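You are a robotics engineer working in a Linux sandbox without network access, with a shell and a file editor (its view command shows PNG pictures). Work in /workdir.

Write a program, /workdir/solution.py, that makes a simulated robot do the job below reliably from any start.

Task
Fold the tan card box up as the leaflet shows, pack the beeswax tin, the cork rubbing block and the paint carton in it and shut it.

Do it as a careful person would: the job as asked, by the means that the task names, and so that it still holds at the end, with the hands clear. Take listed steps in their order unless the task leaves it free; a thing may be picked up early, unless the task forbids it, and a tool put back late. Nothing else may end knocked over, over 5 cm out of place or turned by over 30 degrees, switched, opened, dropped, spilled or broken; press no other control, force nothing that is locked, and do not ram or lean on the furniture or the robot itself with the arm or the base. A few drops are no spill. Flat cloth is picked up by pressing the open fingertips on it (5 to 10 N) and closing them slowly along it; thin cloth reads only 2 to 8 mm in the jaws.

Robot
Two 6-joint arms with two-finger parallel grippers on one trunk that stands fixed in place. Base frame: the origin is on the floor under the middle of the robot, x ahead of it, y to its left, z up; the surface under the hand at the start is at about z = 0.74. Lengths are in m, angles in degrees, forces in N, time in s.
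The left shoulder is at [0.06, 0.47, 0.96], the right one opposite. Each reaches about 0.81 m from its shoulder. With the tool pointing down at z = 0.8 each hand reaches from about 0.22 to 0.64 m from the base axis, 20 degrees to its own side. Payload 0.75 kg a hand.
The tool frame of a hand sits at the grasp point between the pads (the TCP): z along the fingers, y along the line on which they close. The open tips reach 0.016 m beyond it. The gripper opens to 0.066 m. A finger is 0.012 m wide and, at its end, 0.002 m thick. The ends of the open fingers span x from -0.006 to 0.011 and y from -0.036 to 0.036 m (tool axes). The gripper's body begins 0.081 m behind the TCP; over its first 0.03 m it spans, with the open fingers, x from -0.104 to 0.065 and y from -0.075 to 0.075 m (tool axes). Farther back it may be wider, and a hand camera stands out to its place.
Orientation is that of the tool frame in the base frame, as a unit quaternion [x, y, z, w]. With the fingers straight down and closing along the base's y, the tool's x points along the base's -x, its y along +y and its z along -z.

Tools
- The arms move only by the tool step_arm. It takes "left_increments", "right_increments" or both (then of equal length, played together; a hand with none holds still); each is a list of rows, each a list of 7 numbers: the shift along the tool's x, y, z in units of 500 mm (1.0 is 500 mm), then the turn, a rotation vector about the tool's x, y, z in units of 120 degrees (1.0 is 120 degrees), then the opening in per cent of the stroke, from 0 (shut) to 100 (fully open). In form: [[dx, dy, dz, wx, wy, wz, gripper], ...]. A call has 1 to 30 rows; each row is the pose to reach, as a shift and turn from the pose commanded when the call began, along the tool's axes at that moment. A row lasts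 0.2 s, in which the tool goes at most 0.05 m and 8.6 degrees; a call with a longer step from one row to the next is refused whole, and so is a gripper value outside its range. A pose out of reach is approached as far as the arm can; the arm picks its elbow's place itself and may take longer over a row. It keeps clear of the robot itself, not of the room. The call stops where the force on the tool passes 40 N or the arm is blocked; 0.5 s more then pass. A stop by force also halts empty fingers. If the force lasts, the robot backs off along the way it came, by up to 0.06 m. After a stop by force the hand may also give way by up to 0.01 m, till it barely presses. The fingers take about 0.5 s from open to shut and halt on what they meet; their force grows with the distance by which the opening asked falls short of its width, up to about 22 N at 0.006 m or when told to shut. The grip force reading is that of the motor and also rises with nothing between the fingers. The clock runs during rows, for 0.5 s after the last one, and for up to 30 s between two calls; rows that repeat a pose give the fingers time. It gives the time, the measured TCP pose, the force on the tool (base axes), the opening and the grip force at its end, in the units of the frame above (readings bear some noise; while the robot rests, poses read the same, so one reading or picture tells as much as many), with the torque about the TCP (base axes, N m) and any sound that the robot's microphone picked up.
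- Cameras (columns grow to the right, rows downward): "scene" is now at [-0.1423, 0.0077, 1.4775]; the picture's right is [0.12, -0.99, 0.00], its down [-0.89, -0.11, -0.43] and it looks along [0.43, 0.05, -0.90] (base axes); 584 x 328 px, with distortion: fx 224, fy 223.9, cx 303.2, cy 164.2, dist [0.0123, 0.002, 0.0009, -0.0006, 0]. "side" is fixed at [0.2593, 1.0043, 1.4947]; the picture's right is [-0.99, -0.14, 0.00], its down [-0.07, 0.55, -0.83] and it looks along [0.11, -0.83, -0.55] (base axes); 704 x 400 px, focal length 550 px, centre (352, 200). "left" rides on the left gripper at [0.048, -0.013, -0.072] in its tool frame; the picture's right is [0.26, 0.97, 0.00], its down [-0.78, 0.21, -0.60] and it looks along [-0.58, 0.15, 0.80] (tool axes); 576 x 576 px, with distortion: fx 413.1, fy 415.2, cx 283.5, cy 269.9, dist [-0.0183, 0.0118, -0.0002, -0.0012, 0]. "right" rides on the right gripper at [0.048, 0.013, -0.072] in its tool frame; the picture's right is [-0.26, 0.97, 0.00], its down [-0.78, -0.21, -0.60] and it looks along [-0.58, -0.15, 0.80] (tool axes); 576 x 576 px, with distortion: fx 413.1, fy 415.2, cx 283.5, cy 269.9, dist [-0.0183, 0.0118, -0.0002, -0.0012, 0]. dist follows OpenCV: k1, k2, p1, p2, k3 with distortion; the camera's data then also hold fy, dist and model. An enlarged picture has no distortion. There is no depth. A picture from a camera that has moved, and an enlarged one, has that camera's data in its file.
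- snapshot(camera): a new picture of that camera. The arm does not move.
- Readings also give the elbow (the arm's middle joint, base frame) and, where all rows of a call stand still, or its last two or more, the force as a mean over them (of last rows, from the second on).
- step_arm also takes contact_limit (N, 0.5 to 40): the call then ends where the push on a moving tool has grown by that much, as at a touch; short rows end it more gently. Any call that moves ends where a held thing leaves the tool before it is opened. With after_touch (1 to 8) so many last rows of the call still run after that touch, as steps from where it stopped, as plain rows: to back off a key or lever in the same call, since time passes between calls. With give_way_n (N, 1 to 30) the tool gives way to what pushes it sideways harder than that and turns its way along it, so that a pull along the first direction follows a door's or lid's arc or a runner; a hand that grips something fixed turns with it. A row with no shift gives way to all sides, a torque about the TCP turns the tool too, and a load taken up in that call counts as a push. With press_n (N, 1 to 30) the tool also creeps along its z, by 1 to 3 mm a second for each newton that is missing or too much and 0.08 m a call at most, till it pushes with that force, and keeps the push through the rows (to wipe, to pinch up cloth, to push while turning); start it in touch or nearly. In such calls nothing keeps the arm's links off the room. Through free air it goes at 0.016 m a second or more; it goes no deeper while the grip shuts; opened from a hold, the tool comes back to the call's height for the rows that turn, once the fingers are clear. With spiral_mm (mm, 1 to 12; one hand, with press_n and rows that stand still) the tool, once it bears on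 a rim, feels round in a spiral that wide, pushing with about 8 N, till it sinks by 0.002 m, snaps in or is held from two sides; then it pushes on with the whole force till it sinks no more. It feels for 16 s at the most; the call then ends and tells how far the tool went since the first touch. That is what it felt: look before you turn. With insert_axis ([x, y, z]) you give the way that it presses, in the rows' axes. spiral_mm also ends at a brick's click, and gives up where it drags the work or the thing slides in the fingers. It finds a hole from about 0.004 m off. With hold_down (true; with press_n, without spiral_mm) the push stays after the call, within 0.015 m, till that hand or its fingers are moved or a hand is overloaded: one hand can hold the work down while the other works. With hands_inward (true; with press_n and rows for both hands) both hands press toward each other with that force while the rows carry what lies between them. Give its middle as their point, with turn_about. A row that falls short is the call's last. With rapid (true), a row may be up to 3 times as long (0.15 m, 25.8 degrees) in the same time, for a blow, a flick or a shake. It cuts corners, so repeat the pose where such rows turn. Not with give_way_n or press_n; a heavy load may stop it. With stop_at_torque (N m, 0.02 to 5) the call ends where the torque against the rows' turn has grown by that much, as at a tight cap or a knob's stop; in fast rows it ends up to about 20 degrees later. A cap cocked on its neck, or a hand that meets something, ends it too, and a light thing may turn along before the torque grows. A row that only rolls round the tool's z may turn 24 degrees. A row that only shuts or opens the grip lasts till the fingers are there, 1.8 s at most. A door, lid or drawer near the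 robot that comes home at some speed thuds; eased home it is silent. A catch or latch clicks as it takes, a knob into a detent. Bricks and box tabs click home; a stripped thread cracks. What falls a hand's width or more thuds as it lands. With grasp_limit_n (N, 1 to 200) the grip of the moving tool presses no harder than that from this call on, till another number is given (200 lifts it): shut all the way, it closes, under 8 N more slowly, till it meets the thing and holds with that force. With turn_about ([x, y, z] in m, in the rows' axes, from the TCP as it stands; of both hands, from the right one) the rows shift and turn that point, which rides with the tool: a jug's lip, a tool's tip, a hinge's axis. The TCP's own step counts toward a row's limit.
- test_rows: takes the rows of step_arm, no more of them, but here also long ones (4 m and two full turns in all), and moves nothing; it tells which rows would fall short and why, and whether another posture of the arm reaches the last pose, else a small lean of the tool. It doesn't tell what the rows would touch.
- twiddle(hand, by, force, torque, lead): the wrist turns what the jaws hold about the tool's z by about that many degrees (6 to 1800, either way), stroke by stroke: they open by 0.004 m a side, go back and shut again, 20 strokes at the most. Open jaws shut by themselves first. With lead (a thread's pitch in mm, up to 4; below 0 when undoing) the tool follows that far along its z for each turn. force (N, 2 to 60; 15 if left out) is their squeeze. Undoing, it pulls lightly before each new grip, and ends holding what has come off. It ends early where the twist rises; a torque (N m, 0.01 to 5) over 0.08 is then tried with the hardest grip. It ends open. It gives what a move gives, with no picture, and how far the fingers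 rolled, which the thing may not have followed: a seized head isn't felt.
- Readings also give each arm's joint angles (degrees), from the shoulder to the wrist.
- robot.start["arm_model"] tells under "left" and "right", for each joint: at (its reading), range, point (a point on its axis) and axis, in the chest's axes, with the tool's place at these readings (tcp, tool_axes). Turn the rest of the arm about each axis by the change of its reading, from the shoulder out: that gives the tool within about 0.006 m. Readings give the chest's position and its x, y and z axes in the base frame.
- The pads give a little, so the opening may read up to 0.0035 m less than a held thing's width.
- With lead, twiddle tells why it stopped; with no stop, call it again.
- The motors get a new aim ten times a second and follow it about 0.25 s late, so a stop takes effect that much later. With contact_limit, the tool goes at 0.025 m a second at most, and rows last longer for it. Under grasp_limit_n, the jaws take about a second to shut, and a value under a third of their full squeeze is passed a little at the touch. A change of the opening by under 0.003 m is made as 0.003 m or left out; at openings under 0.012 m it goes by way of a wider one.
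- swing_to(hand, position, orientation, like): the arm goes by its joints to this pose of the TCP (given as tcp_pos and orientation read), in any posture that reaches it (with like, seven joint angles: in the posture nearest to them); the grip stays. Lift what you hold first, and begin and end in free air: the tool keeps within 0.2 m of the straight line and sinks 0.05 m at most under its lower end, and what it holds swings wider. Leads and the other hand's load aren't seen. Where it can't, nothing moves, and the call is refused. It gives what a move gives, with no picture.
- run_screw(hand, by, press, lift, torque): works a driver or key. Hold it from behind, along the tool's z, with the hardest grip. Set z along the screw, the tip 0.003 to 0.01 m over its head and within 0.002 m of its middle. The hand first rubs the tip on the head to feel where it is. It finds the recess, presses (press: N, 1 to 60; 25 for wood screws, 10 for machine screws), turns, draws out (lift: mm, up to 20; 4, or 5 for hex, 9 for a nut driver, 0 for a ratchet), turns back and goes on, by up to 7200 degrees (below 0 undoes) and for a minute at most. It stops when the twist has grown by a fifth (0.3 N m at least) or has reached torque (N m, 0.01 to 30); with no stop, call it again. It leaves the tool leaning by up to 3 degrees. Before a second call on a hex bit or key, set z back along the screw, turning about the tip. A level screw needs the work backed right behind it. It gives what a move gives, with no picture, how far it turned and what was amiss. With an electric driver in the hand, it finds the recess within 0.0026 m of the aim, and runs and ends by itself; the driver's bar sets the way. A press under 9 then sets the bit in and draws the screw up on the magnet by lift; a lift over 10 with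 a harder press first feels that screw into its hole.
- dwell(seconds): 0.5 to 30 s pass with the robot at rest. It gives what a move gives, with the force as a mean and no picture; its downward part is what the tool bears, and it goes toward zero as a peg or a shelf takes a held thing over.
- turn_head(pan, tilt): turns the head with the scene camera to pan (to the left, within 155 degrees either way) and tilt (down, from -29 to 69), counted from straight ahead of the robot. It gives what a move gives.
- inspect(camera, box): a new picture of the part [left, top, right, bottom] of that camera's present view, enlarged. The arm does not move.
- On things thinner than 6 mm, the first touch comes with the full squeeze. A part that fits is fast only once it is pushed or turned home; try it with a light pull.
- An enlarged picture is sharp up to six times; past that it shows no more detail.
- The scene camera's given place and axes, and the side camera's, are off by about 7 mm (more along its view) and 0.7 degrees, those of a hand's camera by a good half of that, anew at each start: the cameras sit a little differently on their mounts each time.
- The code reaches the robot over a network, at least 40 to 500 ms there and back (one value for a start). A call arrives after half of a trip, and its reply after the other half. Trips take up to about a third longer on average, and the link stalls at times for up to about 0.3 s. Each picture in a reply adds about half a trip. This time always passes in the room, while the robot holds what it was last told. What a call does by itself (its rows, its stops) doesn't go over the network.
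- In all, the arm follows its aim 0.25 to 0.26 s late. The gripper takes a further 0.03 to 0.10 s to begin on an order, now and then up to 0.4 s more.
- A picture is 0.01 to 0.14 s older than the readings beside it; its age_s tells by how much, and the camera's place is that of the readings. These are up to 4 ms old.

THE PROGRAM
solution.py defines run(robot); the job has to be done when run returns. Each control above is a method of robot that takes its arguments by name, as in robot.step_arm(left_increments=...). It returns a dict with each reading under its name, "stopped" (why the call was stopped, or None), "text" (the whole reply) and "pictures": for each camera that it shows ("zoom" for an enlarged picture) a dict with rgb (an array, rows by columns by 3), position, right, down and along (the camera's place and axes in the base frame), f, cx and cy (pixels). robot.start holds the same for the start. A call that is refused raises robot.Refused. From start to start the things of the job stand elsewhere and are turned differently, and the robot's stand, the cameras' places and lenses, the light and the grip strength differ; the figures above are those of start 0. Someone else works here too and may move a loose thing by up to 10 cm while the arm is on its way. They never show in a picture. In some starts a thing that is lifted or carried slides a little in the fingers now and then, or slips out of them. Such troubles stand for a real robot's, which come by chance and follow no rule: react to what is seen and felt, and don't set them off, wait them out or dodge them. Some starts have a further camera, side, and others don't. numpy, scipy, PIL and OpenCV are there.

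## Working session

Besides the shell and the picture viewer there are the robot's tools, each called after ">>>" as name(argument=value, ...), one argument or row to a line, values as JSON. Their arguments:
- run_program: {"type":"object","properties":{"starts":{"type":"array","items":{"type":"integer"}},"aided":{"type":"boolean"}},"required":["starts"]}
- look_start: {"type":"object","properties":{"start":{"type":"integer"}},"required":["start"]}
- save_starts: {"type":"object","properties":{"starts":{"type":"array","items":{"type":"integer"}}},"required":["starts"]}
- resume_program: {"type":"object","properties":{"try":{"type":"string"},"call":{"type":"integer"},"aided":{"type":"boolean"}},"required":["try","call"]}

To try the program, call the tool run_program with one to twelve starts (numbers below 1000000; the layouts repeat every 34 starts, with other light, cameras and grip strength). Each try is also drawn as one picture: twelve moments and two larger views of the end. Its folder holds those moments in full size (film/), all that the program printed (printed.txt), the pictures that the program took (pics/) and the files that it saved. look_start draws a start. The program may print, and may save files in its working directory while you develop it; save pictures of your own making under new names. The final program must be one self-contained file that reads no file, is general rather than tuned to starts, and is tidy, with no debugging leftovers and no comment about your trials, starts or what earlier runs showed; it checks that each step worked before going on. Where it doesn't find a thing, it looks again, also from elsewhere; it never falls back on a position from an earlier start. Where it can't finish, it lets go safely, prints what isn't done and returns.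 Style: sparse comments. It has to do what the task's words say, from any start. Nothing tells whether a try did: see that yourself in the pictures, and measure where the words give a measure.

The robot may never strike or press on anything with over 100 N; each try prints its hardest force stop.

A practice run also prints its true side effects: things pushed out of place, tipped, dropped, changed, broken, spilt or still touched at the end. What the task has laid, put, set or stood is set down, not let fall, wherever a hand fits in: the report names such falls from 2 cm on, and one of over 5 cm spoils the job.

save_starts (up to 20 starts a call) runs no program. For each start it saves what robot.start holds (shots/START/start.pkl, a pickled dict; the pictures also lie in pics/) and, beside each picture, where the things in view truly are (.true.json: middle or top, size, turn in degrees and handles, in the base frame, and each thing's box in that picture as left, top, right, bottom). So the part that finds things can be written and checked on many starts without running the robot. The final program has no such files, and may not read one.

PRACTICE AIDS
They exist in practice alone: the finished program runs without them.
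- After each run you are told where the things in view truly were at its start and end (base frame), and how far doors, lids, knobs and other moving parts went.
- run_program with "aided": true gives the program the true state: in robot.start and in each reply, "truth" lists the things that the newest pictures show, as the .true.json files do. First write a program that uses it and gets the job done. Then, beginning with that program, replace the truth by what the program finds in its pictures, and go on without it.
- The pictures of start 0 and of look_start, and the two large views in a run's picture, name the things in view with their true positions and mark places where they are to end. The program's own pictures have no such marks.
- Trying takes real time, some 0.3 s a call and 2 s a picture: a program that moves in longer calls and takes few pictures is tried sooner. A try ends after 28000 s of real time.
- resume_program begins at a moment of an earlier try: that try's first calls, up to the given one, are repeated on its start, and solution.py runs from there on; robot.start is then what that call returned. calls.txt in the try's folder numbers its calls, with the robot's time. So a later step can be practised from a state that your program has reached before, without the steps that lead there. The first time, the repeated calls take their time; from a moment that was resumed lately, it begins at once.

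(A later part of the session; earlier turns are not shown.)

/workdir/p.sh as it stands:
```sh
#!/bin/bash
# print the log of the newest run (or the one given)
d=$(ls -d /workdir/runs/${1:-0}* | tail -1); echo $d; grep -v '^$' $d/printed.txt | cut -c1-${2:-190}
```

>>> run_program(
  starts=[0,4,22,28,30,13,19,33],
  aided=true,
)

```text
start 0: the program ran to its end; ended at 973 s after 474 calls; force stops 4, the hardest at 40 N; side effects: none; picture: runs/064_start0/film.png
truly, at the start (base frame, m): tan card box middle [0.313, -0.031, 0.741], turned -178.0 degrees; beeswax tin middle [0.497, 0.124, 0.75], turned 24.0 degrees; tan card box inside top [0.313, -0.032, 0.743], turned -178.0 degrees; cork rubbing block middle [0.568, -0.062, 0.75], turned -152.0 degrees; paint carton middle [0.464, 0.262, 0.75], turned -45.0 degrees; tan card box back wall middle [0.317, -0.142, 0.741], turned to -0.0 degrees (shut 90.0, open 0.0); tan card box left back ear middle [0.433, -0.137, 0.741], turned to 0.0 degrees (shut 90.0, open 0.0); tan card box lid middle [0.321, -0.248, 0.741], turned to 0.0 degrees (shut 90.0, open 0.0); tan card box left side middle [0.429, -0.026, 0.741], turned to 0.0 degrees (shut 90.0, open 0.0); tan card box right back ear middle [0.201, -0.146, 0.741], turned to 0.0 degrees (shut 90.0, open 0.0); tan card box left lid wing middle [0.427, -0.247, 0.741], turned to 0.0 degrees (shut 90.0, open 0.0); tan card box right side middle [0.197, -0.035, 0.741], turned to 0.0 degrees (shut 90.0, open 0.0); tan card box right lid wing middle [0.215, -0.255, 0.741], turned to 0.0 degrees (shut 90.0, open 0.0); tan card box front wall middle [0.308, 0.08, 0.741], turned to -0.0 degrees (shut 90.0, open 0.0); tan card box left front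 ear middle [0.424, 0.086, 0.741], turned to -0.0 degrees (shut 90.0, open 0.0); tan card box lid flap middle [0.325, -0.349, 0.741], turned to 0.0 degrees (shut 90.0, open 0.0)
truly, at the end (base frame, m): tan card box middle [0.371, 0.04, 0.741], turned -180.0 degrees; beeswax tin middle [0.576, 0.187, 0.75], turned 33.0 degrees; tan card box inside top [0.371, 0.039, 0.743], turned -180.0 degrees; cork rubbing block middle [0.589, -0.057, 0.75], turned -155.0 degrees; paint carton middle [0.479, 0.291, 0.75], turned -41.0 degrees; tan card box lid flap middle [0.372, -0.278, 0.742], turned to 0.0 degrees (shut 90.0, open 0.0); tapered walnut key middle [0.532, 0.411, 0.757], turned -90.0 degrees; tapered walnut key middle [0.532, 0.453, 0.757], turned -90.0 degrees; tan card box inner wall middle [0.371, 0.142, 0.805], turned to 58.7 degrees (shut 90.0, open 0.0); tan card box wall top middle [0.371, 0.158, 0.784], turned to 19.9 degrees (shut 90.0, open 0.0); tapered walnut key middle [0.532, 0.495, 0.757], turned -90.0 degrees; tan card box right lid wing middle [0.266, -0.18, 0.742], turned to 0.2 degrees (shut 90.0, open 0.0); tan card box lid middle [0.372, -0.177, 0.741], turned to -0.0 degrees (shut 90.0, open 0.0); pin rest middle [0.532, 0.495, 0.747], turned -90.0 degrees; walnut treadle bar middle [0.532, 0.537, 0.756], turned -90.0 degrees; tan card box front wall middle [0.371, 0.142, 0.761], turned to 52.9 degrees (shut 90.0, open 0.0)
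truly, parts that move: tan card box back wall turns from 90 (shut) to 0 (open) degrees: -0 at the start, -0 to 2.6 on the way, 0 at the end; tan card box left back ear turns from 90 (shut) to 0 (open) degrees: 0 at the start, -18 to 0.3 on the way, -5.8 at the end; tan card box lid turns from 90 (shut) to 0 (open) degrees: 0 at the start, -0.2 to 5.5 on the way, -0 at the end; tan card box left side turns from 90 (shut) to 0 (open) degrees: 0 at the start, 0 to 142.6 on the way, 81.5 at the end; tan card box right back ear turns from 90 (shut) to 0 (open) degrees: 0 at the start, -5.6 to 0.3 on the way, -0.4 at the end; tan card box left lid wing turns from 90 (shut) to 0 (open) degrees: 0 at the start, 0 to 0.1 on the way, 0.1 at the end; tan card box right side turns from 90 (shut) to 0 (open) degrees: 0 at the start, 0 to 137.3 on the way, 81.2 at the end; tan card box right lid wing turns from 90 (shut) to 0 (open) degrees: 0 at the start, 0 to 0.2 on the way, 0.2 at the end
uble in folding the front wall: stopped in row 4 (left hand): the force on the tool passed its limit at 40 N (the readings

  = (377,41,0.1) front 40(51) top 68(16) inner 34(73) box=376,41,0 RFE=86 FW=51 WT=16 IW=73 #441 
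>> folding the front wall 
  front m 4,-7,23 w50 F -16,14,29 LS=81 RS=81 LFE=121 RFE=120 FW=94 WT=20 IW=72 Trouble in folding the front wall: stopped in row 12 (left hand): the force on the tool passed its limit at 40 N (the reading

  = (375,41,0.2) front 50(53) top 34(20) inner 17(73) box=374,41,0 RFE=86 FW=53 IW=73 #456 
>> folding the front wall [reloc err [1.4 0.1 0.3] 0.57] 
  front m 0,1,5 w61 F -12,14,17 LS=82 RS=82 LFE=86 FW=59 Trouble in folding the front wall: stopped in row 7 (left hand): the force on the tool passed its limit at 40 N (the readings

  = (373,40,0.0) front 50(53) top 34(20) inner 51(59) box=371,40,0 FW=53 IW=59 #473 
FAILED folding the front wall doesn't succeed ['experiment:1716', 'work:1589', 'carry_on:1600'] 
clock 970 real 1313 cpu 27

start 4: the program ran to its end; ended at 1232 s after 568 calls; force stops 0; side effects: none; picture: runs/064_start4/film.png
truly, at the start (base frame, m): tan card box middle [0.326, 0.027, 0.741], turned -175.0 degrees; beeswax tin middle [0.567, -0.113, 0.75], turned -142.0 degrees; tan card box inside top [0.326, 0.026, 0.743], turned -175.0 degrees; cork rubbing block middle [0.519, 0.007, 0.75], turned 99.0 degrees; paint carton middle [0.542, 0.131, 0.75], turned 9.0 degrees; tan card box left front ear middle [0.432, 0.149, 0.741], turned to -0.0 degrees (shut 90.0, open 0.0); tan card box wall top middle [0.314, 0.166, 0.741], turned to -0.0 degrees (shut 90.0, open 0.0); tan card box inner wall middle [0.312, 0.193, 0.741], turned to -0.0 degrees (shut 90.0, open 0.0); tan card box front wall middle [0.317, 0.138, 0.741], turned to -0.0 degrees (shut 90.0, open 0.0); tan card box left side middle [0.442, 0.037, 0.741], turned to 0.0 degrees (shut 90.0, open 0.0); tan card box lid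 middle [0.344, -0.189, 0.741], turned to 0.0 degrees (shut 90.0, open 0.0); tan card box right front ear middle [0.201, 0.13, 0.741], turned to -0.0 degrees (shut 90.0, open 0.0); tan card box back wall middle [0.335, -0.084, 0.741], turned to -0.0 degrees (shut 90.0, open 0.0); tan card box right lid wing middle [0.238, -0.201, 0.741], turned to 0.0 degrees (shut 90.0, open 0.0); tan card box right back ear middle [0.219, -0.093, 0.741], turned to 0.0 degrees (shut 90.0, open 0.0); tan card box left lid wing middle [0.45, -0.184, 0.741], turned to 0.0 degrees (shut 90.0, open 0.0)
truly, at the end (base frame, m): tan card box middle [0.327, 0.016, 0.741], turned -179.0 degrees; beeswax tin middle [0.285, 0.014, 0.753], turned -179.0 degrees; tan card box inside top [0.327, 0.014, 0.743], turned -179.0 degrees; cork rubbing block middle [0.359, -0.015, 0.753], turned 180.0 degrees; paint carton middle [0.36, 0.042, 0.753], turned 0.0 degrees; tapered walnut key middle [0.532, 0.411, 0.757], turned -90.0 degrees; tapered walnut key middle [0.532, 0.453, 0.757], turned -90.0 degrees; tapered walnut key middle [0.532, 0.495, 0.757], turned -90.0 degrees; pin rest middle [0.532, 0.495, 0.747], turned -90.0 degrees; walnut treadle bar middle [0.532, 0.537, 0.756], turned -90.0 degrees; brass pivot pin middle [0.529, 0.579, 0.756], turned -90.0 degrees; tan card box wall top middle [0.325, 0.099, 0.791], turned to 83.7 degrees (shut 90.0, open 0.0); tan card box front wall middle [0.325, 0.102, 0.766], turned to 89.4 degrees (shut 90.0, open 0.0); tan card box inner wall middle [0.325, 0.095, 0.767], turned to 95.4 degrees (shut 90.0, open 0.0); tan card box lid flap middle [0.326, 0.091, 0.773], turned to 87.8 degrees (shut 90.0, open 0.0); tan card box right front ear middle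 [0.263, 0.098, 0.766], turned to 89.6 degrees (shut 90.0, open 0.0)
truly, parts that move: tan card box left front ear turns from 90 (shut) to 0 (open) degrees: -0 at the start, -26.9 to 143.6 on the way, 89.6 at the end; tan card box wall top turns from 90 (shut) to 0 (open) degrees: -0 at the start, -0 to 98 on the way, 83.7 at the end; tan card box inner wall turns from 90 (shut) to 0 (open) degrees: -0 at the start, -0.1 to 111.5 on the way, 95.4 at the end; tan card box front wall turns from 90 (shut) to 0 (open) degrees: -0 at the start, -0.2 to 90.6 on the way, 89.4 at the end; tan card box left side turns from 90 (shut) to 0 (open) degrees: 0 at the start, 0 to 145.8 on the way, 89.5 at the end; tan card box lid turns from 90 (shut) to 0 (open) degrees: 0 at the start, -0.2 to 91.8 on the way, 91.6 at the end; tan card box right front ear turns from 90 (shut) to 0 (open) degrees: -0 at the start, -24.2 to 146.4 on the way, 89.6 at the end; tan card box back wall turns from 90 (shut) to 0 (open) degrees: -0 at the start, -0.1 to 90.6 on the way, 90.6 at the end
,5,-1  
  = (326,10,-0.4)  #519 cork (502,130,-94.0) 0.96 e[ 2. -2.] 
>> packing the cork rubbing block cork (504,130,-90.0) 0.93 e[ 4. -2.] 
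  gripped g14 m -1,-1,-3 w39 F 6,-5,0  
  over m 1,0,-1 w39 F -10,18,0  
  down m -1,0,0 w39 F -4,8,7  
  = (326,10,-0.4)  #535 cork (361,-17,-16.0) 0.74 e[6. 2.] 
>> shutting the lid sight 78 [-0.5 -0.2 -0.6] 
  stands m 1,3,0 w11 F -1,4,15 box=323,11,0 FW=90 
  lifted m 1,-3,1 w3 F -8,-11,0 box=323,10,0 LID=15 FL=64 
  let go m 1,-1,-4 w30 F 1,0,-7 box=324,10,0 LID=2 FL=73 
  under m 4,-13,-1 w0 F -10,-28,10 box=325,12,1 LFE=91 RFE=91 FW=91 
  lid54 m 2,-4,-4 w0 F -7,-10,2 box=326,12,1 FW=90 BW=90 LID=54 
  lid62 m 2,-5,-3 w0 F -8,-16,7 LFE=90 RFE=90 FW=89 LID=62 FL=79 
  lid70 m 2,-4,-3 w0 F -8,-15,6 FW=90 BW=91 LID=72 FL=98 
  lid79 m 2,-4,-4 w0 F -5,-12,7 LID=81 FL=101 
  down m 2,-3,0 w0 F -5,-9,10 box=326,14,1 FW=89 LID=92 FL=89 
  = (330,14,0.8) back 88(91) lid 91(92) flap 88(88) box=327,16,1 FL=88 #568 
DONE
clock 1231 real 1730 cpu 64

start 22: the program ran to its end; ended at 457 s after 256 calls; force stops 0; side effects: none; picture: runs/064_start22/film.png
truly, at the start (base frame, m): tan card box middle [0.283, -0.014, 0.741], turned -164.0 degrees; beeswax tin middle [0.549, -0.135, 0.75], turned 44.0 degrees; tan card box inside top [0.284, -0.016, 0.743], turned -164.0 degrees; cork rubbing block middle [0.509, -0.007, 0.75], turned -134.0 degrees; paint carton middle [0.581, 0.123, 0.75], turned -81.0 degrees; tan card box left front ear middle [0.363, 0.126, 0.741], turned to -0.0 degrees (shut 90.0, open 0.0); tan card box inner wall middle [0.236, 0.145, 0.741], turned to 0.0 degrees (shut 90.0, open 0.0); tan card box wall top middle [0.244, 0.119, 0.741], turned to -0.0 degrees (shut 90.0, open 0.0); tan card box front wall middle [0.252, 0.092, 0.741], turned to -0.0 degrees (shut 90.0, open 0.0); tan card box left side middle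 [0.395, 0.018, 0.741], turned to 0.0 degrees (shut 90.0, open 0.0); tan card box back wall middle [0.315, -0.121, 0.741], turned to -0.0 degrees (shut 90.0, open 0.0); tan card box lid middle [0.345, -0.223, 0.741], turned to 0.0 degrees (shut 90.0, open 0.0); tan card box left back ear middle [0.426, -0.088, 0.741], turned to 0.0 degrees (shut 90.0, open 0.0); tan card box left lid wing middle [0.447, -0.196, 0.741], turned to 0.0 degrees (shut 90.0, open 0.0); tan card box right back ear middle [0.203, -0.153, 0.741], turned to 0.0 degrees (shut 90.0, open 0.0); tan card box right lid wing middle [0.244, -0.256, 0.741], turned to 0.0 degrees (shut 90.0, open 0.0)
truly, at the end (base frame, m): tan card box middle [0.389, 0.044, 0.741], turned -173.0 degrees; beeswax tin middle [0.589, -0.135, 0.75], turned 42.0 degrees; tan card box inside top [0.389, 0.042, 0.743], turned -173.0 degrees; cork rubbing block middle [0.603, -0.054, 0.75], turned -136.0 degrees; paint carton middle [0.602, 0.128, 0.75], turned -80.0 degrees; tan card box lid flap middle [0.427, -0.272, 0.742], turned to 0.0 degrees (shut 90.0, open 0.0); tapered walnut key middle [0.532, 0.411, 0.757], turned -90.0 degrees; tapered walnut key middle [0.532, 0.453, 0.757], turned -90.0 degrees; tan card box inner wall middle [0.37, 0.21, 0.742], turned to 0.0 degrees (shut 90.0, open 0.0); tapered walnut key middle [0.532, 0.495, 0.757], turned -90.0 degrees; tan card box right lid wing middle [0.31, -0.187, 0.742], turned to 0.1 degrees (shut 90.0, open 0.0); tan card box wall top middle [0.373, 0.182, 0.742], turned to 0.0 degrees (shut 90.0, open 0.0); pin rest middle [0.532, 0.495, 0.747], turned -90.0 degrees; walnut treadle bar middle [0.532, 0.537, 0.756], turned -90.0 degrees; tan card box lid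 middle [0.415, -0.172, 0.741], turned to -0.0 degrees (shut 90.0, open 0.0); tan card box front wall middle [0.376, 0.155, 0.742], turned to 0.2 degrees (shut 90.0, open 0.0)
truly, parts that move: tan card box left front ear turns from 90 (shut) to 0 (open) degrees: -0 at the start, -0 to 0.3 on the way, 0.3 at the end; tan card box inner wall turns from 90 (shut) to 0 (open) degrees: 0 at the start, 0 to 0 on the way, 0 at the end; tan card box wall top turns from 90 (shut) to 0 (open) degrees: -0 at the start, -0 to -0 on the way, 0 at the end; tan card box front wall turns from 90 (shut) to 0 (open) degrees: -0 at the start, -0 to 0.3 on the way, 0.2 at the end; tan card box left side turns from 90 (shut) to 0 (open) degrees: 0 at the start, 0 to 0.4 on the way, 0.4 at the end; tan card box back wall turns from 90 (shut) to 0 (open) degrees: -0 at the start, -0 to 0.3 on the way, -0 at the end; tan card box lid turns from 90 (shut) to 0 (open) degrees: 0 at the start, -0.3 to 0 on the way, -0 at the end; tan card box left back ear turns from 90 (shut) to 0 (open) degrees: 0 at the start, 0 to 0.3 on the way, 0.3 at the end
eloc err [-2.9  0.4  0.2] 0.60] 
  = (388,44,8.2) box=391,44,8 #183 
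>> moving the box to fold it [reloc err [-2.7  1.1  0.3] 0.63] [reloc err [-3.4  0.   0.3] 0.62] 
  = (385,44,8.3) box=388,44,8 #195 
>> moving the box to fold it [reloc err [-2.1  0.8  0.1] 0.62] [reloc err [-2.6  0.8 -0.4] 0.59] 
  = (390,45,7.6) box=393,44,8 #207 
>> moving the box to fold it [reloc err [-2.6  1.4 -0.4] 0.62] [reloc err [-4.   0.4 -0.3] 0.62] 
  = (386,43,7.7) box=390,43,8 #219 
>> moving the box to fold it [reloc err [-2.6  1.1 -0.5] 0.61] [reloc err [-3.5  0.2  0.5] 0.61] 
  = (388,45,7.5) box=391,45,7 #231 
>> moving the box to fold it [reloc err [-3.   0.7  0.5] 0.64] [reloc err [-3.5  0.4  0.2] 0.62] 
  = (389,43,7.2) box=393,43,7 #243 
>> moving the box to fold it [reloc err [-2.2  1.3 -0. ] 0.63] [reloc err [-2.2  0.5 -0.3] 0.58] 
  = (387,45,6.7) box=389,44,7 #255 
FAILED moving the box to fold it doesn't succeed ['experiment:1716', 'work:1589', 'carry_on:1600'] 
clock 455 real 724 cpu 29

start 28: the program ran to its end; ended at 435 s after 238 calls; force stops 0; side effects: none; picture: runs/064_start28/film.png
truly, at the start (base frame, m): tan card box middle [0.288, -0.052, 0.741], turned 168.0 degrees; beeswax tin middle [0.502, -0.18, 0.75], turned -162.0 degrees; tan card box inside top [0.288, -0.054, 0.743], turned 168.0 degrees; cork rubbing block middle [0.513, -0.014, 0.75], turned -173.0 degrees; paint carton middle [0.565, 0.083, 0.75], turned -75.0 degrees; tan card box back wall middle [0.265, -0.161, 0.741], turned to -0.0 degrees (shut 90.0, open 0.0); tan card box left back ear middle [0.378, -0.185, 0.741], turned to 0.0 degrees (shut 90.0, open 0.0); tan card box inner wall middle [0.323, 0.11, 0.741], turned to -0.0 degrees (shut 90.0, open 0.0); tan card box wall top middle [0.318, 0.084, 0.741], turned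 to -0.0 degrees (shut 90.0, open 0.0); tan card box front wall middle [0.312, 0.056, 0.741], turned to -0.0 degrees (shut 90.0, open 0.0); tan card box left side middle [0.402, -0.077, 0.741], turned to 0.0 degrees (shut 90.0, open 0.0); tan card box lid middle [0.242, -0.265, 0.741], turned to 0.0 degrees (shut 90.0, open 0.0); tan card box left lid wing middle [0.345, -0.29, 0.741], turned to 0.0 degrees (shut 90.0, open 0.0); tan card box left front ear middle [0.425, 0.033, 0.741], turned to -0.0 degrees (shut 90.0, open 0.0); tan card box right front ear middle [0.199, 0.082, 0.741], turned to -0.0 degrees (shut 90.0, open 0.0); tan card box right side middle [0.175, -0.028, 0.741], turned to 0.0 degrees (shut 90.0, open 0.0)
truly, at the end (base frame, m): tan card box middle [0.399, 0.037, 0.741], turned 170.0 degrees; beeswax tin middle [0.475, -0.344, 0.75], turned -176.0 degrees; tan card box inside top [0.399, 0.035, 0.743], turned 170.0 degrees; cork rubbing block middle [0.574, 0.221, 0.75], turned 179.0 degrees; paint carton middle [0.605, 0.086, 0.75], turned -73.0 degrees; tan card box lid flap middle [0.346, -0.277, 0.742], turned to 0.0 degrees (shut 90.0, open 0.0); tapered walnut key middle [0.532, 0.395, 0.757], turned -90.0 degrees; tapered walnut key middle [0.532, 0.353, 0.757], turned -90.0 degrees; brass pivot pin middle [0.529, 0.479, 0.756], turned -90.0 degrees; walnut treadle bar middle [0.532, 0.437, 0.756], turned -90.0 degrees; pin rest middle [0.532, 0.395, 0.747], turned -90.0 degrees; tapered walnut key middle [0.532, 0.311, 0.757], turned -90.0 degrees; tan card box lid middle [0.363, -0.177, 0.742], turned to -0.0 degrees (shut 90.0, open 0.0); tan card box inner wall middle [0.427, 0.201, 0.742], turned to -0.0 degrees (shut 90.0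, open 0.0); tan card box right front ear middle [0.303, 0.167, 0.742], turned to -0.0 degrees (shut 90.0, open 0.0); tan card box right lid wing middle [0.258, -0.163, 0.742], turned to 0.0 degrees (shut 90.0, open 0.0)
truly, parts that move: tan card box back wall turns from 90 (shut) to 0 (open) degrees: -0 at the start, -0 to 0.1 on the way, 0 at the end; tan card box left back ear turns from 90 (shut) to 0 (open) degrees: 0 at the start, 0 to 0.3 on the way, 0.3 at the end; tan card box inner wall turns from 90 (shut) to 0 (open) degrees: -0 at the start, -0 to -0 on the way, -0 at the end; tan card box wall top turns from 90 (shut) to 0 (open) degrees: -0 at the start, -0 to -0 on the way, -0 at the end; tan card box front wall turns from 90 (shut) to 0 (open) degrees: -0 at the start, -0 to 0.2 on the way, 0.2 at the end; tan card box left side turns from 90 (shut) to 0 (open) degrees: 0 at the start, 0 to 0.3 on the way, 0.3 at the end; tan card box lid turns from 90 (shut) to 0 (open) degrees: 0 at the start, -0.2 to 0 on the way, -0 at the end; tan card box left lid wing turns from 90 (shut) to 0 (open) degrees: 0 at the start, 0 to 0 on the way, 0 at the end
F -10,2,2  
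  = (390,35,-11.2)  #107 cork (571,225,-2.0) 0.96 e[-3.  4.] 
>> moving the box to fold it 
  = (398,39,-9.8) box=398,36,-10 #117 
>> moving the box to fold it 
  = (399,41,-9.7) box=399,37,-10 #127 
>> moving the box to fold it 
  = (399,41,-9.6)  #137 
>> moving the box to fold it 
  = (400,42,-9.6) box=399,38,-10 #147 
>> moving the box to fold it 
  = (400,42,-9.5)  #157 
>> moving the box to fold it 
  = (399,41,-9.5) box=399,37,-10 #167 
>> moving the box to fold it 
  = (399,41,-9.5) box=399,38,-10 #177 
>> moving the box to fold it 
  = (400,42,-9.4)  #187 
>> moving the box to fold it 
  = (399,41,-9.3)  #197 
>> moving the box to fold it 
  = (399,41,-9.3)  #207 
>> moving the box to fold it 
  = (399,41,-9.3) box=399,37,-10 #217 
>> moving the box to fold it 
  = (399,41,-9.3)  #227 
>> moving the box to fold it 
  = (399,41,-9.2)  #237 
FAILED moving the box to fold it doesn't succeed ['experiment:1716', 'work:1589', 'carry_on:1600'] 
clock 434 real 702 cpu 25

start 30: the program ran to its end; ended at 377 s after 241 calls; force stops 0; side effects: none; picture: runs/064_start30/film.png
truly, at the start (base frame, m): tan card box middle [0.323, -0.046, 0.741], turned -153.0 degrees; beeswax tin middle [0.526, -0.013, 0.75], turned -61.0 degrees; tan card box inside top [0.324, -0.047, 0.743], turned -153.0 degrees; cork rubbing block middle [0.514, 0.098, 0.75], turned -7.0 degrees; paint carton middle [0.452, 0.258, 0.75], turned 42.0 degrees; tan card box back wall middle [0.374, -0.144, 0.741], turned to -0.0 degrees (shut 90.0, open 0.0); tan card box left side middle [0.427, 0.008, 0.741], turned to 0.0 degrees (shut 90.0, open 0.0); tan card box right side middle [0.22, -0.099, 0.741], turned to 0.0 degrees (shut 90.0, open 0.0); tan card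 box left back ear middle [0.477, -0.091, 0.741], turned to 0.0 degrees (shut 90.0, open 0.0); tan card box right back ear middle [0.271, -0.197, 0.741], turned to 0.0 degrees (shut 90.0, open 0.0); tan card box front wall middle [0.272, 0.053, 0.741], turned to -0.0 degrees (shut 90.0, open 0.0); tan card box wall top middle [0.26, 0.078, 0.741], turned to -0.0 degrees (shut 90.0, open 0.0); tan card box lid middle [0.423, -0.239, 0.741], turned to 0.0 degrees (shut 90.0, open 0.0); tan card box left front ear middle [0.375, 0.108, 0.741], turned to -0.0 degrees (shut 90.0, open 0.0); tan card box inner wall middle [0.247, 0.102, 0.741], turned to -0.0 degrees (shut 90.0, open 0.0); tan card box left lid wing middle [0.519, -0.193, 0.741], turned to 0.0 degrees (shut 90.0, open 0.0)
truly, at the end (base frame, m): tan card box middle [0.39, 0.043, 0.742], turned -172.0 degrees; beeswax tin middle [0.563, 0.199, 0.75], turned -63.0 degrees; tan card box inside top [0.391, 0.041, 0.743], turned -172.0 degrees; cork rubbing block middle [0.293, 0.3, 0.75], turned 33.0 degrees; paint carton middle [0.482, 0.294, 0.75], turned 48.0 degrees; tan card box lid flap middle [0.435, -0.273, 0.742], turned to 0.0 degrees (shut 90.0, open 0.0); tapered walnut key middle [0.532, 0.411, 0.757], turned -90.0 degrees; tapered walnut key middle [0.532, 0.453, 0.757], turned -90.0 degrees; tan card box inner wall middle [0.367, 0.208, 0.742], turned to -0.0 degrees (shut 90.0, open 0.0); tan card box right lid wing middle [0.316, -0.19, 0.742], turned to 0.0 degrees (shut 90.0, open 0.0); tapered walnut key middle [0.532, 0.495, 0.757], turned -90.0 degrees; pin rest middle [0.532, 0.495, 0.747], turned -90.0 degrees; tan card box wall top middle [0.371, 0.181, 0.742], turned to -0.0 degrees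 (shut 90.0, open 0.0); walnut treadle bar middle [0.532, 0.537, 0.756], turned -90.0 degrees; tan card box lid middle [0.42, -0.172, 0.741], turned to 0.0 degrees (shut 90.0, open 0.0); tan card box front wall middle [0.375, 0.153, 0.742], turned to 0.2 degrees (shut 90.0, open 0.0)
truly, parts that move: tan card box back wall turns from 90 (shut) to 0 (open) degrees: -0 at the start, -0 to 0.1 on the way, -0 at the end; tan card box left side turns from 90 (shut) to 0 (open) degrees: 0 at the start, 0 to 0.4 on the way, 0.3 at the end; tan card box right side turns from 90 (shut) to 0 (open) degrees: 0 at the start, 0 to 0.3 on the way, 0.3 at the end; tan card box left back ear turns from 90 (shut) to 0 (open) degrees: 0 at the start, 0 to 0.3 on the way, 0.3 at the end; tan card box right back ear turns from 90 (shut) to 0 (open) degrees: 0 at the start, 0 to 0.4 on the way, 0.4 at the end; tan card box front wall turns from 90 (shut) to 0 (open) degrees: -0 at the start, -0 to 0.2 on the way, 0.2 at the end; tan card box wall top turns from 90 (shut) to 0 (open) degrees: -0 at the start, -0 to -0 on the way, -0 at the end; tan card box lid turns from 90 (shut) to 0 (open) degrees: 0 at the start, -0.1 to 0 on the way, 0 at the end
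 = (372,54,16.7)  #110 cork (290,301,32.0) 0.95 e[-3.  1.] 
>> moving the box to fold it 
  = (385,47,12.9) box=386,44,12 #120 
>> moving the box to fold it 
  = (385,46,12.8)  #130 
>> moving the box to fold it 
  = (385,46,12.8)  #140 
>> moving the box to fold it 
  = (384,46,12.7) box=386,43,12 #150 
>> moving the box to fold it 
  = (384,45,12.6)  #160 
>> moving the box to fold it 
  = (384,45,12.6)  #170 
>> moving the box to fold it 
  = (384,45,12.6)  #180 
>> moving the box to fold it 
  = (385,44,12.5) box=386,42,12 #190 
>> moving the box to fold it 
  = (387,44,12.0) box=388,41,11 #200 
>> moving the box to fold it 
  = (382,45,10.9) box=383,43,10 #210 
>> moving the box to fold it 
  = (390,45,9.6) box=391,43,9 #220 
>> moving the box to fold it 
  = (387,45,8.9) box=387,42,8 #230 
>> moving the box to fold it 
  = (390,45,8.5) box=390,43,8 #240 
FAILED moving the box to fold it doesn't succeed ['experiment:1716', 'work:1589', 'carry_on:1600'] 
clock 377 real 624 cpu 29

start 13: the program ran to its end; ended at 887 s after 452 calls; force stops 0; side effects: none; picture: runs/064_start13/film.png
truly, at the start (base frame, m): tan card box middle [0.312, 0.097, 0.741], turned -172.0 degrees; beeswax tin middle [0.608, 0.234, 0.75], turned 35.0 degrees; tan card box inside top [0.312, 0.095, 0.743], turned -172.0 degrees; cork rubbing block middle [0.536, 0.008, 0.75], turned -74.0 degrees; paint carton middle [0.453, 0.323, 0.75], turned -46.0 degrees; tan card box back wall middle [0.327, -0.013, 0.741], turned to -0.0 degrees (shut 90.0, open 0.0); tan card box left back ear middle [0.442, 0.003, 0.741], turned to 0.0 degrees (shut 90.0, open 0.0); tapered walnut key middle [0.532, 0.461, 0.757], turned -90.0 degrees; tan card box lid middle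 [0.341, -0.118, 0.741], turned to 0.0 degrees (shut 90.0, open 0.0); tan card box left lid wing middle [0.447, -0.107, 0.741], turned to 0.0 degrees (shut 90.0, open 0.0); tan card box left front ear middle [0.411, 0.224, 0.741], turned to -0.0 degrees (shut 90.0, open 0.0); tan card box right back ear middle [0.212, -0.029, 0.741], turned to 0.0 degrees (shut 90.0, open 0.0); tapered walnut key middle [0.532, 0.503, 0.757], turned -90.0 degrees; tan card box left side middle [0.427, 0.113, 0.741], turned to 0.0 degrees (shut 90.0, open 0.0); tan card box right lid wing middle [0.237, -0.136, 0.741], turned to 0.0 degrees (shut 90.0, open 0.0); tan card box right side middle [0.197, 0.081, 0.741], turned to 0.0 degrees (shut 90.0, open 0.0)
truly, at the end (base frame, m): tan card box middle [0.377, 0.04, 0.741], turned -174.0 degrees; beeswax tin middle [0.608, 0.234, 0.75], turned 35.0 degrees; tan card box inside top [0.377, 0.039, 0.743], turned -174.0 degrees; cork rubbing block middle [0.594, 0.015, 0.75], turned -74.0 degrees; paint carton middle [0.487, 0.323, 0.75], turned -44.0 degrees; tan card box lid flap middle [0.41, -0.277, 0.742], turned to 0.5 degrees (shut 90.0, open 0.0); tan card box right lid wing middle [0.313, -0.188, 0.761], turned to 89.2 degrees (shut 90.0, open 0.0); tapered walnut key middle [0.532, 0.461, 0.757], turned -90.0 degrees; tapered walnut key middle [0.532, 0.503, 0.757], turned -90.0 degrees; tapered walnut key middle [0.532, 0.545, 0.757], turned -90.0 degrees; tan card box lid middle [0.4, -0.176, 0.742], turned to -0.1 degrees (shut 90.0, open 0.0); tan card box wall top middle [0.369, 0.123, 0.791], turned to 82.8 degrees (shut 90.0, open 0.0); pin rest middle [0.532, 0.545, 0.747], turned -90.0 degrees; tan card box front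 wall middle [0.368, 0.127, 0.766], turned to 89.5 degrees (shut 90.0, open 0.0); walnut treadle bar middle [0.532, 0.587, 0.756], turned -90.0 degrees; tan card box inner wall middle [0.369, 0.12, 0.767], turned to 96.3 degrees (shut 90.0, open 0.0)
truly, parts that move: tan card box back wall turns from 90 (shut) to 0 (open) degrees: -0 at the start, -0.1 to 0.7 on the way, 0.1 at the end; tan card box left back ear turns from 90 (shut) to 0 (open) degrees: 0 at the start, -8.7 to 153.9 on the way, 91 at the end; tan card box lid turns from 90 (shut) to 0 (open) degrees: 0 at the start, -0.2 to 0.1 on the way, -0.1 at the end; tan card box left lid wing turns from 90 (shut) to 0 (open) degrees: 0 at the start, 0 to 0.2 on the way, 0.2 at the end; tan card box left front ear turns from 90 (shut) to 0 (open) degrees: -0 at the start, -8.7 to 143.4 on the way, 89.6 at the end; tan card box right back ear turns from 90 (shut) to 0 (open) degrees: 0 at the start, -26.4 to 145.3 on the way, 82.2 at the end; tan card box left side turns from 90 (shut) to 0 (open) degrees: 0 at the start, 0 to 138.8 on the way, 91.6 at the end; tan card box right lid wing turns from 90 (shut) to 0 (open) degrees: 0 at the start, 0 to 149.5 on the way, 89.2 at the end
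1 out 128.3,0.1 Fz21; 
  up from 63 ff9 m 0,2,2 w59 F -18,-6,27 box=381,43,5 LBE=92 RW=40 
  = (378,40,5.3) near wing 20(19) box=382,42,5 RW=19 #335 
>> moving the box to fold it 
  = (369,39,4.8) box=374,41,5 #345 
>> moving the box to fold it 
  = (372,39,4.8) box=377,41,5 #355 
>> folding the near wing 
  held m 2,2,0 w66 F -6,-2,5 box=375,40,6 LS=92 RS=92 RW=150 
  = (371,38,5.6) near wing 90(89) RW=89 #371 
>> moving the box to fold it 
  = (371,38,5.7) box=376,40,6 #381 
>> moving the box to fold it 
  = (371,38,5.7)  #391 
>> moving the box to fold it 
  = (372,38,5.8)  #401 
>> moving the box to fold it 
  = (372,38,5.8)  #411 
>> moving the box to fold it 
  = (372,38,5.9) box=377,40,6 #421 
>> moving the box to fold it 
  = (373,38,5.9)  #431 
>> moving the box to fold it 
  = (373,38,5.9)  #441 
>> moving the box to fold it 
  = (373,38,5.9)  #451 
FAILED moving the box to fold it doesn't succeed ['experiment:1716', 'work:1589', 'carry_on:1600'] 
clock 886 real 1316 cpu 24

start 19: the program ran to its end; ended at 804 s after 445 calls; force stops 1, the hardest at 43 N; side effects: none; picture: runs/064_start19/film.png
truly, at the start (base frame, m): tan card box middle [0.331, -0.159, 0.741], turned -161.0 degrees; beeswax tin middle [0.581, -0.205, 0.75], turned -69.0 degrees; tan card box inside top [0.332, -0.16, 0.743], turned -161.0 degrees; cork rubbing block middle [0.577, -0.08, 0.75], turned -28.0 degrees; paint carton middle [0.521, 0.067, 0.75], turned 107.0 degrees; tan card box inner wall middle [0.276, -0.002, 0.741], turned to -0.0 degrees (shut 90.0, open 0.0); tan card box left front ear middle [0.403, -0.014, 0.741], turned to -0.0 degrees (shut 90.0, open 0.0); tan card box wall top middle [0.285, -0.027, 0.741], turned to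 -0.0 degrees (shut 90.0, open 0.0); tan card box front wall middle [0.294, -0.054, 0.741], turned to -0.0 degrees (shut 90.0, open 0.0); tan card box right side middle [0.222, -0.197, 0.741], turned to 0.0 degrees (shut 90.0, open 0.0); tan card box back wall middle [0.368, -0.264, 0.741], turned to -0.0 degrees (shut 90.0, open 0.0); tan card box right back ear middle [0.259, -0.302, 0.741], turned to 0.0 degrees (shut 90.0, open 0.0); tan card box left side middle [0.441, -0.12, 0.741], turned to 0.0 degrees (shut 90.0, open 0.0); tapered walnut key middle [0.532, 0.311, 0.757], turned -90.0 degrees; tan card box left back ear middle [0.478, -0.224, 0.741], turned to 0.0 degrees (shut 90.0, open 0.0); tan card box lid middle [0.404, -0.364, 0.741], turned to 0.0 degrees (shut 90.0, open 0.0)
truly, at the end (base frame, m): tan card box middle [0.38, 0.035, 0.741], turned -177.0 degrees; beeswax tin middle [0.581, -0.205, 0.75], turned -69.0 degrees; tan card box inside top [0.38, 0.033, 0.743], turned -177.0 degrees; cork rubbing block middle [0.602, -0.072, 0.75], turned -38.0 degrees; paint carton middle [0.589, 0.023, 0.75], turned 108.0 degrees; tan card box wall top middle [0.376, 0.118, 0.791], turned to 82.9 degrees (shut 90.0, open 0.0); tan card box inner wall middle [0.376, 0.115, 0.767], turned to 96.2 degrees (shut 90.0, open 0.0); tan card box front wall middle [0.376, 0.122, 0.766], turned to 89.5 degrees (shut 90.0, open 0.0); tan card box left front ear middle [0.439, 0.121, 0.767], turned to 89.6 degrees (shut 90.0, open 0.0); tan card box left side middle [0.472, 0.04, 0.766], turned to 88.9 degrees (shut 90.0, open 0.0); tan card box right side middle [0.288, 0.03, 0.766], turned to 88.9 degrees (shut 90.0, open 0.0); tan card box right back ear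 middle [0.32, -0.053, 0.766], turned to 86.0 degrees (shut 90.0, open 0.0); tan card box left back ear middle [0.478, -0.071, 0.766], turned to -0.2 degrees (shut 90.0, open 0.0); tan card box back wall middle [0.386, -0.076, 0.741], turned to 0.0 degrees (shut 90.0, open 0.0); tan card box left lid wing middle [0.497, -0.18, 0.742], turned to 0.1 degrees (shut 90.0, open 0.0); tan card box lid middle [0.391, -0.182, 0.741], turned to -0.0 degrees (shut 90.0, open 0.0)
truly, parts that move: tan card box inner wall turns from 90 (shut) to 0 (open) degrees: -0 at the start, -0.2 to 110.2 on the way, 96.2 at the end; tan card box left front ear turns from 90 (shut) to 0 (open) degrees: -0 at the start, -11.9 to 151.6 on the way, 89.6 at the end; tan card box wall top turns from 90 (shut) to 0 (open) degrees: -0 at the start, -0 to 97.4 on the way, 82.9 at the end; tan card box front wall turns from 90 (shut) to 0 (open) degrees: -0 at the start, -0.2 to 90.5 on the way, 89.5 at the end; tan card box right side turns from 90 (shut) to 0 (open) degrees: 0 at the start, 0 to 146.6 on the way, 88.9 at the end; tan card box back wall turns from 90 (shut) to 0 (open) degrees: -0 at the start, -0.1 to 0.2 on the way, 0 at the end; tan card box right back ear turns from 90 (shut) to 0 (open) degrees: 0 at the start, -27.9 to 144.8 on the way, 86 at the end; tan card box left side turns from 90 (shut) to 0 (open) degrees: 0 at the start, 0 to 140.3 on the way, 88.9 at the end
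8,42,2.5) box=381,38,2 #385 
>> folding the front wall 
  front m 1,-2,4 w61 F -8,7,4 box=381,39,2 LS=68 LFE=90 RFE=89 FW=88 WT=10 IW=18 
  inner m 3,-1,5 w26 F -7,8,6 box=382,39,2 LS=90 RS=90 RFE=90 FW=89 WT=97 IW=55 
  shut g33 m 3,-2,3 w9 F 6,-9,9 box=382,38,2 LS=89 RS=89 FW=90 WT=70 IW=110 [heard click, click] 
  open m 2,-2,2 w30 F -8,10,2 box=382,39,2 WT=79 IW=100 
  = (379,42,2.4) front 89(90) top 86(79) inner 94(100) box=382,38,2 #408 
>> seating the front wall 
  pressed m 0,-1,0 w50 F 7,-5,24 WT=82 IW=97 
  = (379,42,2.4) FW=89 WT=83 #418 
>> folding the near back ear sight 84 [ 0.4 -0.6 -5. ] 
  held m 2,-1,-2 w13 F 0,-2,1 box=383,37,2 RBE=145 FW=90 IW=96 
  = (380,41,2.8) near side 88(89) near back ear 87(86)  #437 
>> folding the far back ear Trouble in folding the far back ear: the right hand can't reach [485. -87. 823.]

FAILED the right hand can't reach [ 456. -164.  922.] ['experiment:1716', 'work:1589', 'carry_on:1609'] box=380,35,3 RBE=86
clock 804 real 1155 cpu 21

start 33: the program ran to its end; ended at 1119 s after 594 calls; force stops 1, the hardest at 40 N; side effects: none; picture: runs/064_start33/film.png
truly, at the start (base frame, m): tan card box middle [0.365, -0.023, 0.741], turned -169.0 degrees; beeswax tin middle [0.573, -0.066, 0.75], turned -72.0 degrees; tan card box inside top [0.365, -0.025, 0.743], turned -169.0 degrees; cork rubbing block middle [0.646, 0.108, 0.75], turned -64.0 degrees; paint carton middle [0.554, 0.177, 0.75], turned 59.0 degrees; tan card box inner wall middle [0.332, 0.14, 0.741], turned to -0.0 degrees (shut 90.0, open 0.0); tan card box wall top middle [0.337, 0.113, 0.741], turned to -0.0 degrees (shut 90.0, open 0.0); tan card box right side middle [0.251, -0.046, 0.741], turned to 0.0 degrees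 (shut 90.0, open 0.0); tan card box front wall middle [0.343, 0.086, 0.741], turned to -0.0 degrees (shut 90.0, open 0.0); tan card box right back ear middle [0.272, -0.155, 0.741], turned to 0.0 degrees (shut 90.0, open 0.0); tan card box back wall middle [0.386, -0.132, 0.741], turned to -0.0 degrees (shut 90.0, open 0.0); tan card box right front ear middle [0.229, 0.064, 0.741], turned to -0.0 degrees (shut 90.0, open 0.0); tan card box left front ear middle [0.456, 0.11, 0.741], turned to -0.0 degrees (shut 90.0, open 0.0); tan card box right lid wing middle [0.304, -0.26, 0.741], turned to 0.0 degrees (shut 90.0, open 0.0); tan card box lid middle [0.407, -0.236, 0.741], turned to 0.0 degrees (shut 90.0, open 0.0); tan card box left side middle [0.478, 0.0, 0.741], turned to 0.0 degrees (shut 90.0, open 0.0)
truly, at the end (base frame, m): tan card box middle [0.344, 0.042, 0.741], turned 176.0 degrees; beeswax tin middle [0.303, 0.04, 0.753], turned -114.0 degrees; tan card box inside top [0.344, 0.041, 0.743], turned 176.0 degrees; cork rubbing block middle [0.382, 0.002, 0.753], turned -3.0 degrees; paint carton middle [0.381, 0.066, 0.753], turned 178.0 degrees; tan card box lid flap middle [0.335, -0.08, 0.961], turned to -7.5 degrees (shut 90.0, open 0.0); tan card box wall top middle [0.35, 0.126, 0.79], turned to 90.9 degrees (shut 90.0, open 0.0); tapered walnut key middle [0.582, 0.461, 0.757], turned -90.0 degrees; tan card box lid middle [0.335, -0.077, 0.86], turned to 40.7 degrees (shut 90.0, open 0.0); tan card box right front ear middle [0.288, 0.13, 0.766], turned to 89.6 degrees (shut 90.0, open 0.0); tan card box front wall middle [0.351, 0.129, 0.766], turned to 89.4 degrees (shut 90.0, open 0.0); tapered walnut key middle [0.582, 0.503, 0.757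], turned -90.0 degrees; tan card box inner wall middle [0.35, 0.122, 0.766], turned to 88.3 degrees (shut 90.0, open 0.0); tan card box left front ear middle [0.413, 0.121, 0.766], turned to 89.6 degrees (shut 90.0, open 0.0); tapered walnut key middle [0.582, 0.545, 0.757], turned -90.0 degrees; tan card box left lid wing middle [0.423, -0.064, 0.863], turned to 89.6 degrees (shut 90.0, open 0.0)
truly, parts that move: tan card box inner wall turns from 90 (shut) to 0 (open) degrees: -0 at the start, -0 to 111.6 on the way, 88.3 at the end; tan card box wall top turns from 90 (shut) to 0 (open) degrees: -0 at the start, -0 to 97.4 on the way, 90.9 at the end; tan card box right side turns from 90 (shut) to 0 (open) degrees: 0 at the start, 0 to 146.3 on the way, 89.3 at the end; tan card box front wall turns from 90 (shut) to 0 (open) degrees: -0 at the start, -0.2 to 90.6 on the way, 89.4 at the end; tan card box right back ear turns from 90 (shut) to 0 (open) degrees: 0 at the start, -27.9 to 148.7 on the way, 88.4 at the end; tan card box back wall turns from 90 (shut) to 0 (open) degrees: -0 at the start, -0.2 to 90.6 on the way, 77.5 at the end; tan card box right front ear turns from 90 (shut) to 0 (open) degrees: -0 at the start, -27.9 to 142 on the way, 89.6 at the end; tan card box left front ear turns from 90 (shut) to 0 (open) degrees: -0 at the start, -20.2 to 149.2 on the way, 89.6 at the end
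D=31 FL=59 #561 
>> shutting the lid sight 52 [ 3.9  2.2 -0.4] 
  stands m -1,1,2 w11 F -4,4,19 FW=91 BW=47 
  under m 2,-2,9 w0 F 3,0,5 FW=90 WT=86 IW=93 
  lid54 m 1,-1,9 w0 F -5,-10,2 BW=88 LID=52 
  lid62 m 0,-3,10 w0 F -8,-18,8 FW=89 BW=90 LID=57 FL=60 Trouble in shutting the lid: the lid sticks

  = (340,36,-3.2) back 56(88) lid 21(31) flap 76(35) box=344,39,-3 LID=31 FL=35 #576 
>> shutting the lid sight 46 [8.6 2.6 1.4] 
  stands m -1,0,2 w11 F -2,1,15 FW=90 WT=88 IW=92 BW=47 
  under m 3,-2,10 w0 F 2,1,4 WT=89 IW=90 
  lid54 m 1,-2,9 w0 F -6,-10,3 WT=90 BW=86 LID=54 
  lid62 m 1,-2,8 w0 F -8,-14,4 FW=89 IW=89 BW=90 LID=57 FL=33 
  lid70 m 1,-3,8 w0 F -6,-12,6 LID=66 FL=-17 
  lid79 m 2,-3,9 w0 F -6,-14,7 LID=74 FL=-54 Trouble in shutting the lid: the lid sticks

  = (340,40,-4.1) back 48(78) lid 42(41) flap 76(-8) box=344,42,-4 WT=91 IW=88 LID=41 FL=-8 #594 
FAILED shutting the lid doesn't succeed ['experiment:1716', 'work:1589', 'carry_on:1600'] 
clock 1119 real 1585 cpu 33
```

```bash
cd /workdir && sed -i "s/'\\\\n'\*1500/'-'*1300/" devkit.py && tail -c 300 <(grep -n "clock %" devkit.py); ./p.sh 064_start0 170
```

```text
67:    print('clock %.0f'%job.rig.reply['clock'],'real %.0f'%(time.time()-t),'cpu %.0f'%time.process_time(),'-'*1300)
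/workdir/runs/064_start0
208  122 59 186 131 115 148  116 127 145 131 117 [1.0, 1.0, 1.0, 1.0, 1.0, 1.0, 1.0, 1.0, 1.0, 1.0, 1.0, 1.0] [reloc err [-0.4  1.3  0.3] 1.00] #32 
  pain (465,262,-44.0) 0.97 e[1. 0.] cork (566,-61,28.0) 0.97 e[-2.  1.] bees (497,125,-102.0) 0.99 e[0. 1.] 
>> moving aside the paint carton slide paint carton left (8, 24, 0) 560 pain (463,263,-46.0) 0.95 e[-1.  1.] 
  pressed m -4,-1,1 w16 F -4,2,12 box=313,-31,2 
  dragged m 2,0,1 w16 F 1,-5,4  
  = (313,-30,2.3)  #42 
  pain (479,291,-40.0) 0.97 e[0. 0.] 
>> moving aside the cork rubbing block slide cork rubbing block right (16, 0, 0) 560 cork (567,-61,30.0) 0.91 e[-1.  1.] 
  pressed m -1,0,-2 w16 F -2,-2,3  
  dragged m -1,-1,-1 w16 F 6,5,0  
  = (313,-30,2.3)  #53 cork (588,-56,24.0) 0.96 e[-1.  1.] 
>> moving aside the beeswax tin slide beeswax tin left (72, 56, 0) 560 bees (497,124,-102.0) 0.99 e[0. 0.] 
  pressed m -1,0,1 w16 F -8,7,12  
  dragged m 2,5,1 w16 F -13,5,9  
  = (313,-30,2.3)  #65 bees (575,187,-102.0) 0.99 e[-1.  0.] 
>> moving the box to fold it 
  = (386,38,-0.3) box=385,38,0 #75 
>> lifting the near side sight 139 [ 0.9 -6.3  0.3] land w65.9 g0 in 77.6,5.2 out 143.3,0.0 Fz15; shut w61.9 g8 in 79.4,2.5 out 141.3,-0.2 Fz22; 
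  up from 62 ff0 m 4,0,-2 w45 F -6,2,20 box=388,37,-1 
  = (392,36,-1.1) near side 4(0) box=392,36,-1 #90 
>> lifting the near side sight 151 [ 0.9 -3.1 -0.1] land w65.9 g0 in 77.4,5.1 out 143.1,0.0 Fz10; shut w61.7 g7 in 80.5,2.5 out 142.2,-0.2 Fz20; 
  up from 62 ff0 m 3,0,-2 w46 F -11,6,20 box=394,35,-2 
  = (398,34,-2.0) near side 4(0) box=398,33,-2 #103 
>> lifting the near side sight 159 [ 0.6 -3.6 -0.1] land w65.9 g0 in 77.9,5.3 out 143.6,0.0 Fz14; shut w58.7 g8 in 82.4,2.5 out 141.0,-0.2 Fz24; 
  up from 59 ff0 m 5,-2,-2 w44 F -9,3,18 box=403,31,-2 RS=6 
  = (407,31,-2.5) near side 10(6) box=407,30,-3 #115 
>> moving the box to fold it 
  = (392,44,-1.1) box=392,44,-1 #125 
>> folding the near side 
  held m 3,1,-2 w65 F -2,2,2 box=398,41,-4 RS=8 
  = (395,41,-3.8) near side 12(8) box=395,40,-4 #141 
>> folding the near side 
  held m 1,-2,1 w65 F -2,-2,9 box=400,39,-7 RS=137 RFE=-6 RBE=-6 
  = (400,39,-6.7) near side 84(82) RFE=-1 #161 
>> moving the box to fold it 
  = (385,44,-4.8) box=384,43,-5 #171 
>> lifting the far side sight 102 [ 0.3 -0.7 -0.9] land w64.3 g0 in 78.0,5.2 out 142.1,0.1 Fz12; shut w62.2 g9 in 78.6,2.9 out 140.7,0.1 Fz21; 
  up from 62 ff9 m -2,2,1 w58 F 13,-6,22 box=379,44,-4 LS=40 RS=81 RBE=-1 
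  = (377,43,-4.3) far side 16(19) box=376,43,-4 #187 
>> folding the far side 
  held m 0,-1,-1 w66 F 3,1,10 box=375,45,-3 LS=143 LFE=-18 LBE=-18 
  = (376,45,-2.9) far side 88(85)  #210 
>> folding the near front ear sight 19 [  6.3  31.2 -70.8] 
  held m 1,0,2 w13 F 0,1,0 LS=85 RS=75 LFE=-6 RFE=144 LBE=-6 
  = (375,44,-3.0) near side 75(75) near front ear 87(86) box=375,44,-3 RFE=86 #229 
>> folding the far front ear sight 24 [ 2.4 -2.2  2.8] 
  held m 0,0,-1 w13 F -3,3,1 LS=78 LFE=145 
  = (375,43,-3.1) far side 81(78) far front ear 99(86) box=374,43,-3 #248 
>> squaring the near side 
  pushed m -5,-1,-1 w66 F -15,9,6 box=376,44,-3 RS=92 LFE=86 
  = (376,43,-3.5) near side 83(82) box=376,43,-3 #262 
>> squaring the near side 
  pushed m -7,-2,0 w66 F -13,10,6 box=378,43,-4 
  = (379,43,-4.3) near side 83(82)  #279 
>> squaring the near side 
  pushed m -6,-2,0 w66 F -14,8,6 box=381,43,-5 
  = (382,42,-5.4) near side 83(82) box=381,42,-5 #293 
>> moving the box to fold it 
  = (382,43,-5.3) box=381,43,-5 #303 
>> moving the box to fold it 
  = (382,43,-5.2)  #313 
>> moving the box to fold it 
  = (382,43,-5.2)  #323 
>> moving the box to fold it 
  = (382,43,-5.2)  #333 
>> moving the box to fold it 
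  = (382,44,-5.1) box=382,44,-5 #343 
>> moving the box to fold it 
  = (382,43,-4.7) box=381,43,-5 #353 
>> squaring the far side 
  pushed m 5,2,1 w66 F 21,-8,-5 box=378,45,-3 LS=92 RS=82 
  = (379,44,-3.3) far side 88(85) box=378,44,-3 #369 
>> lifting the inner wall sight 36 [-8.  -4.4  8.3] land w65.9 g0 in 125.3,5.4 out 191.0,0.0 Fz12; shut w58.0 g8 in 132.2,2.5 out 190.1,-0.0 Fz22; 
  up from 58 ff7 m 1,0,1 w55 F -7,17,25 box=379,40,-3 LS=85 WT=16 IW=25 
  = (379,37,-2.9) inner 12(10) box=378,37,-3 WT=3 IW=10 #383 
>> folding the front wall 
  front m 1,-1,1 w60 F -7,6,4 box=379,38,-3 RS=81 LFE=90 RFE=89 RBE=0 FW=89 WT=9 IW=17 
  inner m 4,-3,10 w30 F -3,1,12 RS=85 RFE=90 FW=90 WT=36 IW=107 
  shut g18 m -6,-6,-5 w27 F 9,-19,-11 box=375,43,-2 TILT1 LS=86 RS=86 WT=25 IW=124 BW=1 
  open m 0,0,1 w32 F -6,7,4 box=375,43,-2 FW=89 WT=27 IW=117 BW=0 Trouble in folding the front wall: stopped in row 4 (left hand): the force on the tool passed its limit 
  = (370,24,-0.4) front 40(51) top 68(20) inner 0(73) box=369,24,0 FW=51 WT=20 IW=73 #407 
>> moving the box to fold it 
  = (379,43,-0.7) box=378,43,-1 RFE=86 FW=49 IW=72 #417 
>> folding the front wall 
  front m 1,0,-1 w53 F -6,7,4 box=378,44,-1 LS=84 RS=81 LFE=88 RFE=87 FW=79 WT=21 IW=78 
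  inner m 2,3,-2 w40 F -8,10,4 RS=83 RFE=93 FW=78 WT=13 IW=94 
  shut g18 m 1,-4,1 w40 F 9,-14,-5 box=378,45,-1 RS=82 RFE=87 FW=77 WT=14 
  open m 0,-1,0 w38 F -8,7,7 RS=83 RFE=88 WT=15 IW=95 Trouble in folding the front wall: stopped in row 4 (left hand): the force on the tool passed its limit at 40 N (the
  = (377,41,0.1) front 40(51) top 68(16) inner 34(73) box=376,41,0 RFE=86 FW=51 WT=16 IW=73 #441 
>> folding the front wall 
  front m 4,-7,23 w50 F -16,14,29 LS=81 RS=81 LFE=121 RFE=120 FW=94 WT=20 IW=72 Trouble in folding the front wall: stopped in row 12 (left hand): the force on the tool pa
  = (375,41,0.2) front 50(53) top 34(20) inner 17(73) box=374,41,0 RFE=86 FW=53 IW=73 #456 
>> folding the front wall [reloc err [1.4 0.1 0.3] 0.57] 
  front m 0,1,5 w61 F -12,14,17 LS=82 RS=82 LFE=86 FW=59 Trouble in folding the front wall: stopped in row 7 (left hand): the force on the tool passed its limit at 40 N (
  = (373,40,0.0) front 50(53) top 34(20) inner 51(59) box=371,40,0 FW=53 IW=59 #473 
FAILED folding the front wall doesn't succeed ['experiment:1716', 'work:1589', 'carry_on:1600'] 
clock 970 real 1313 cpu 27 
```

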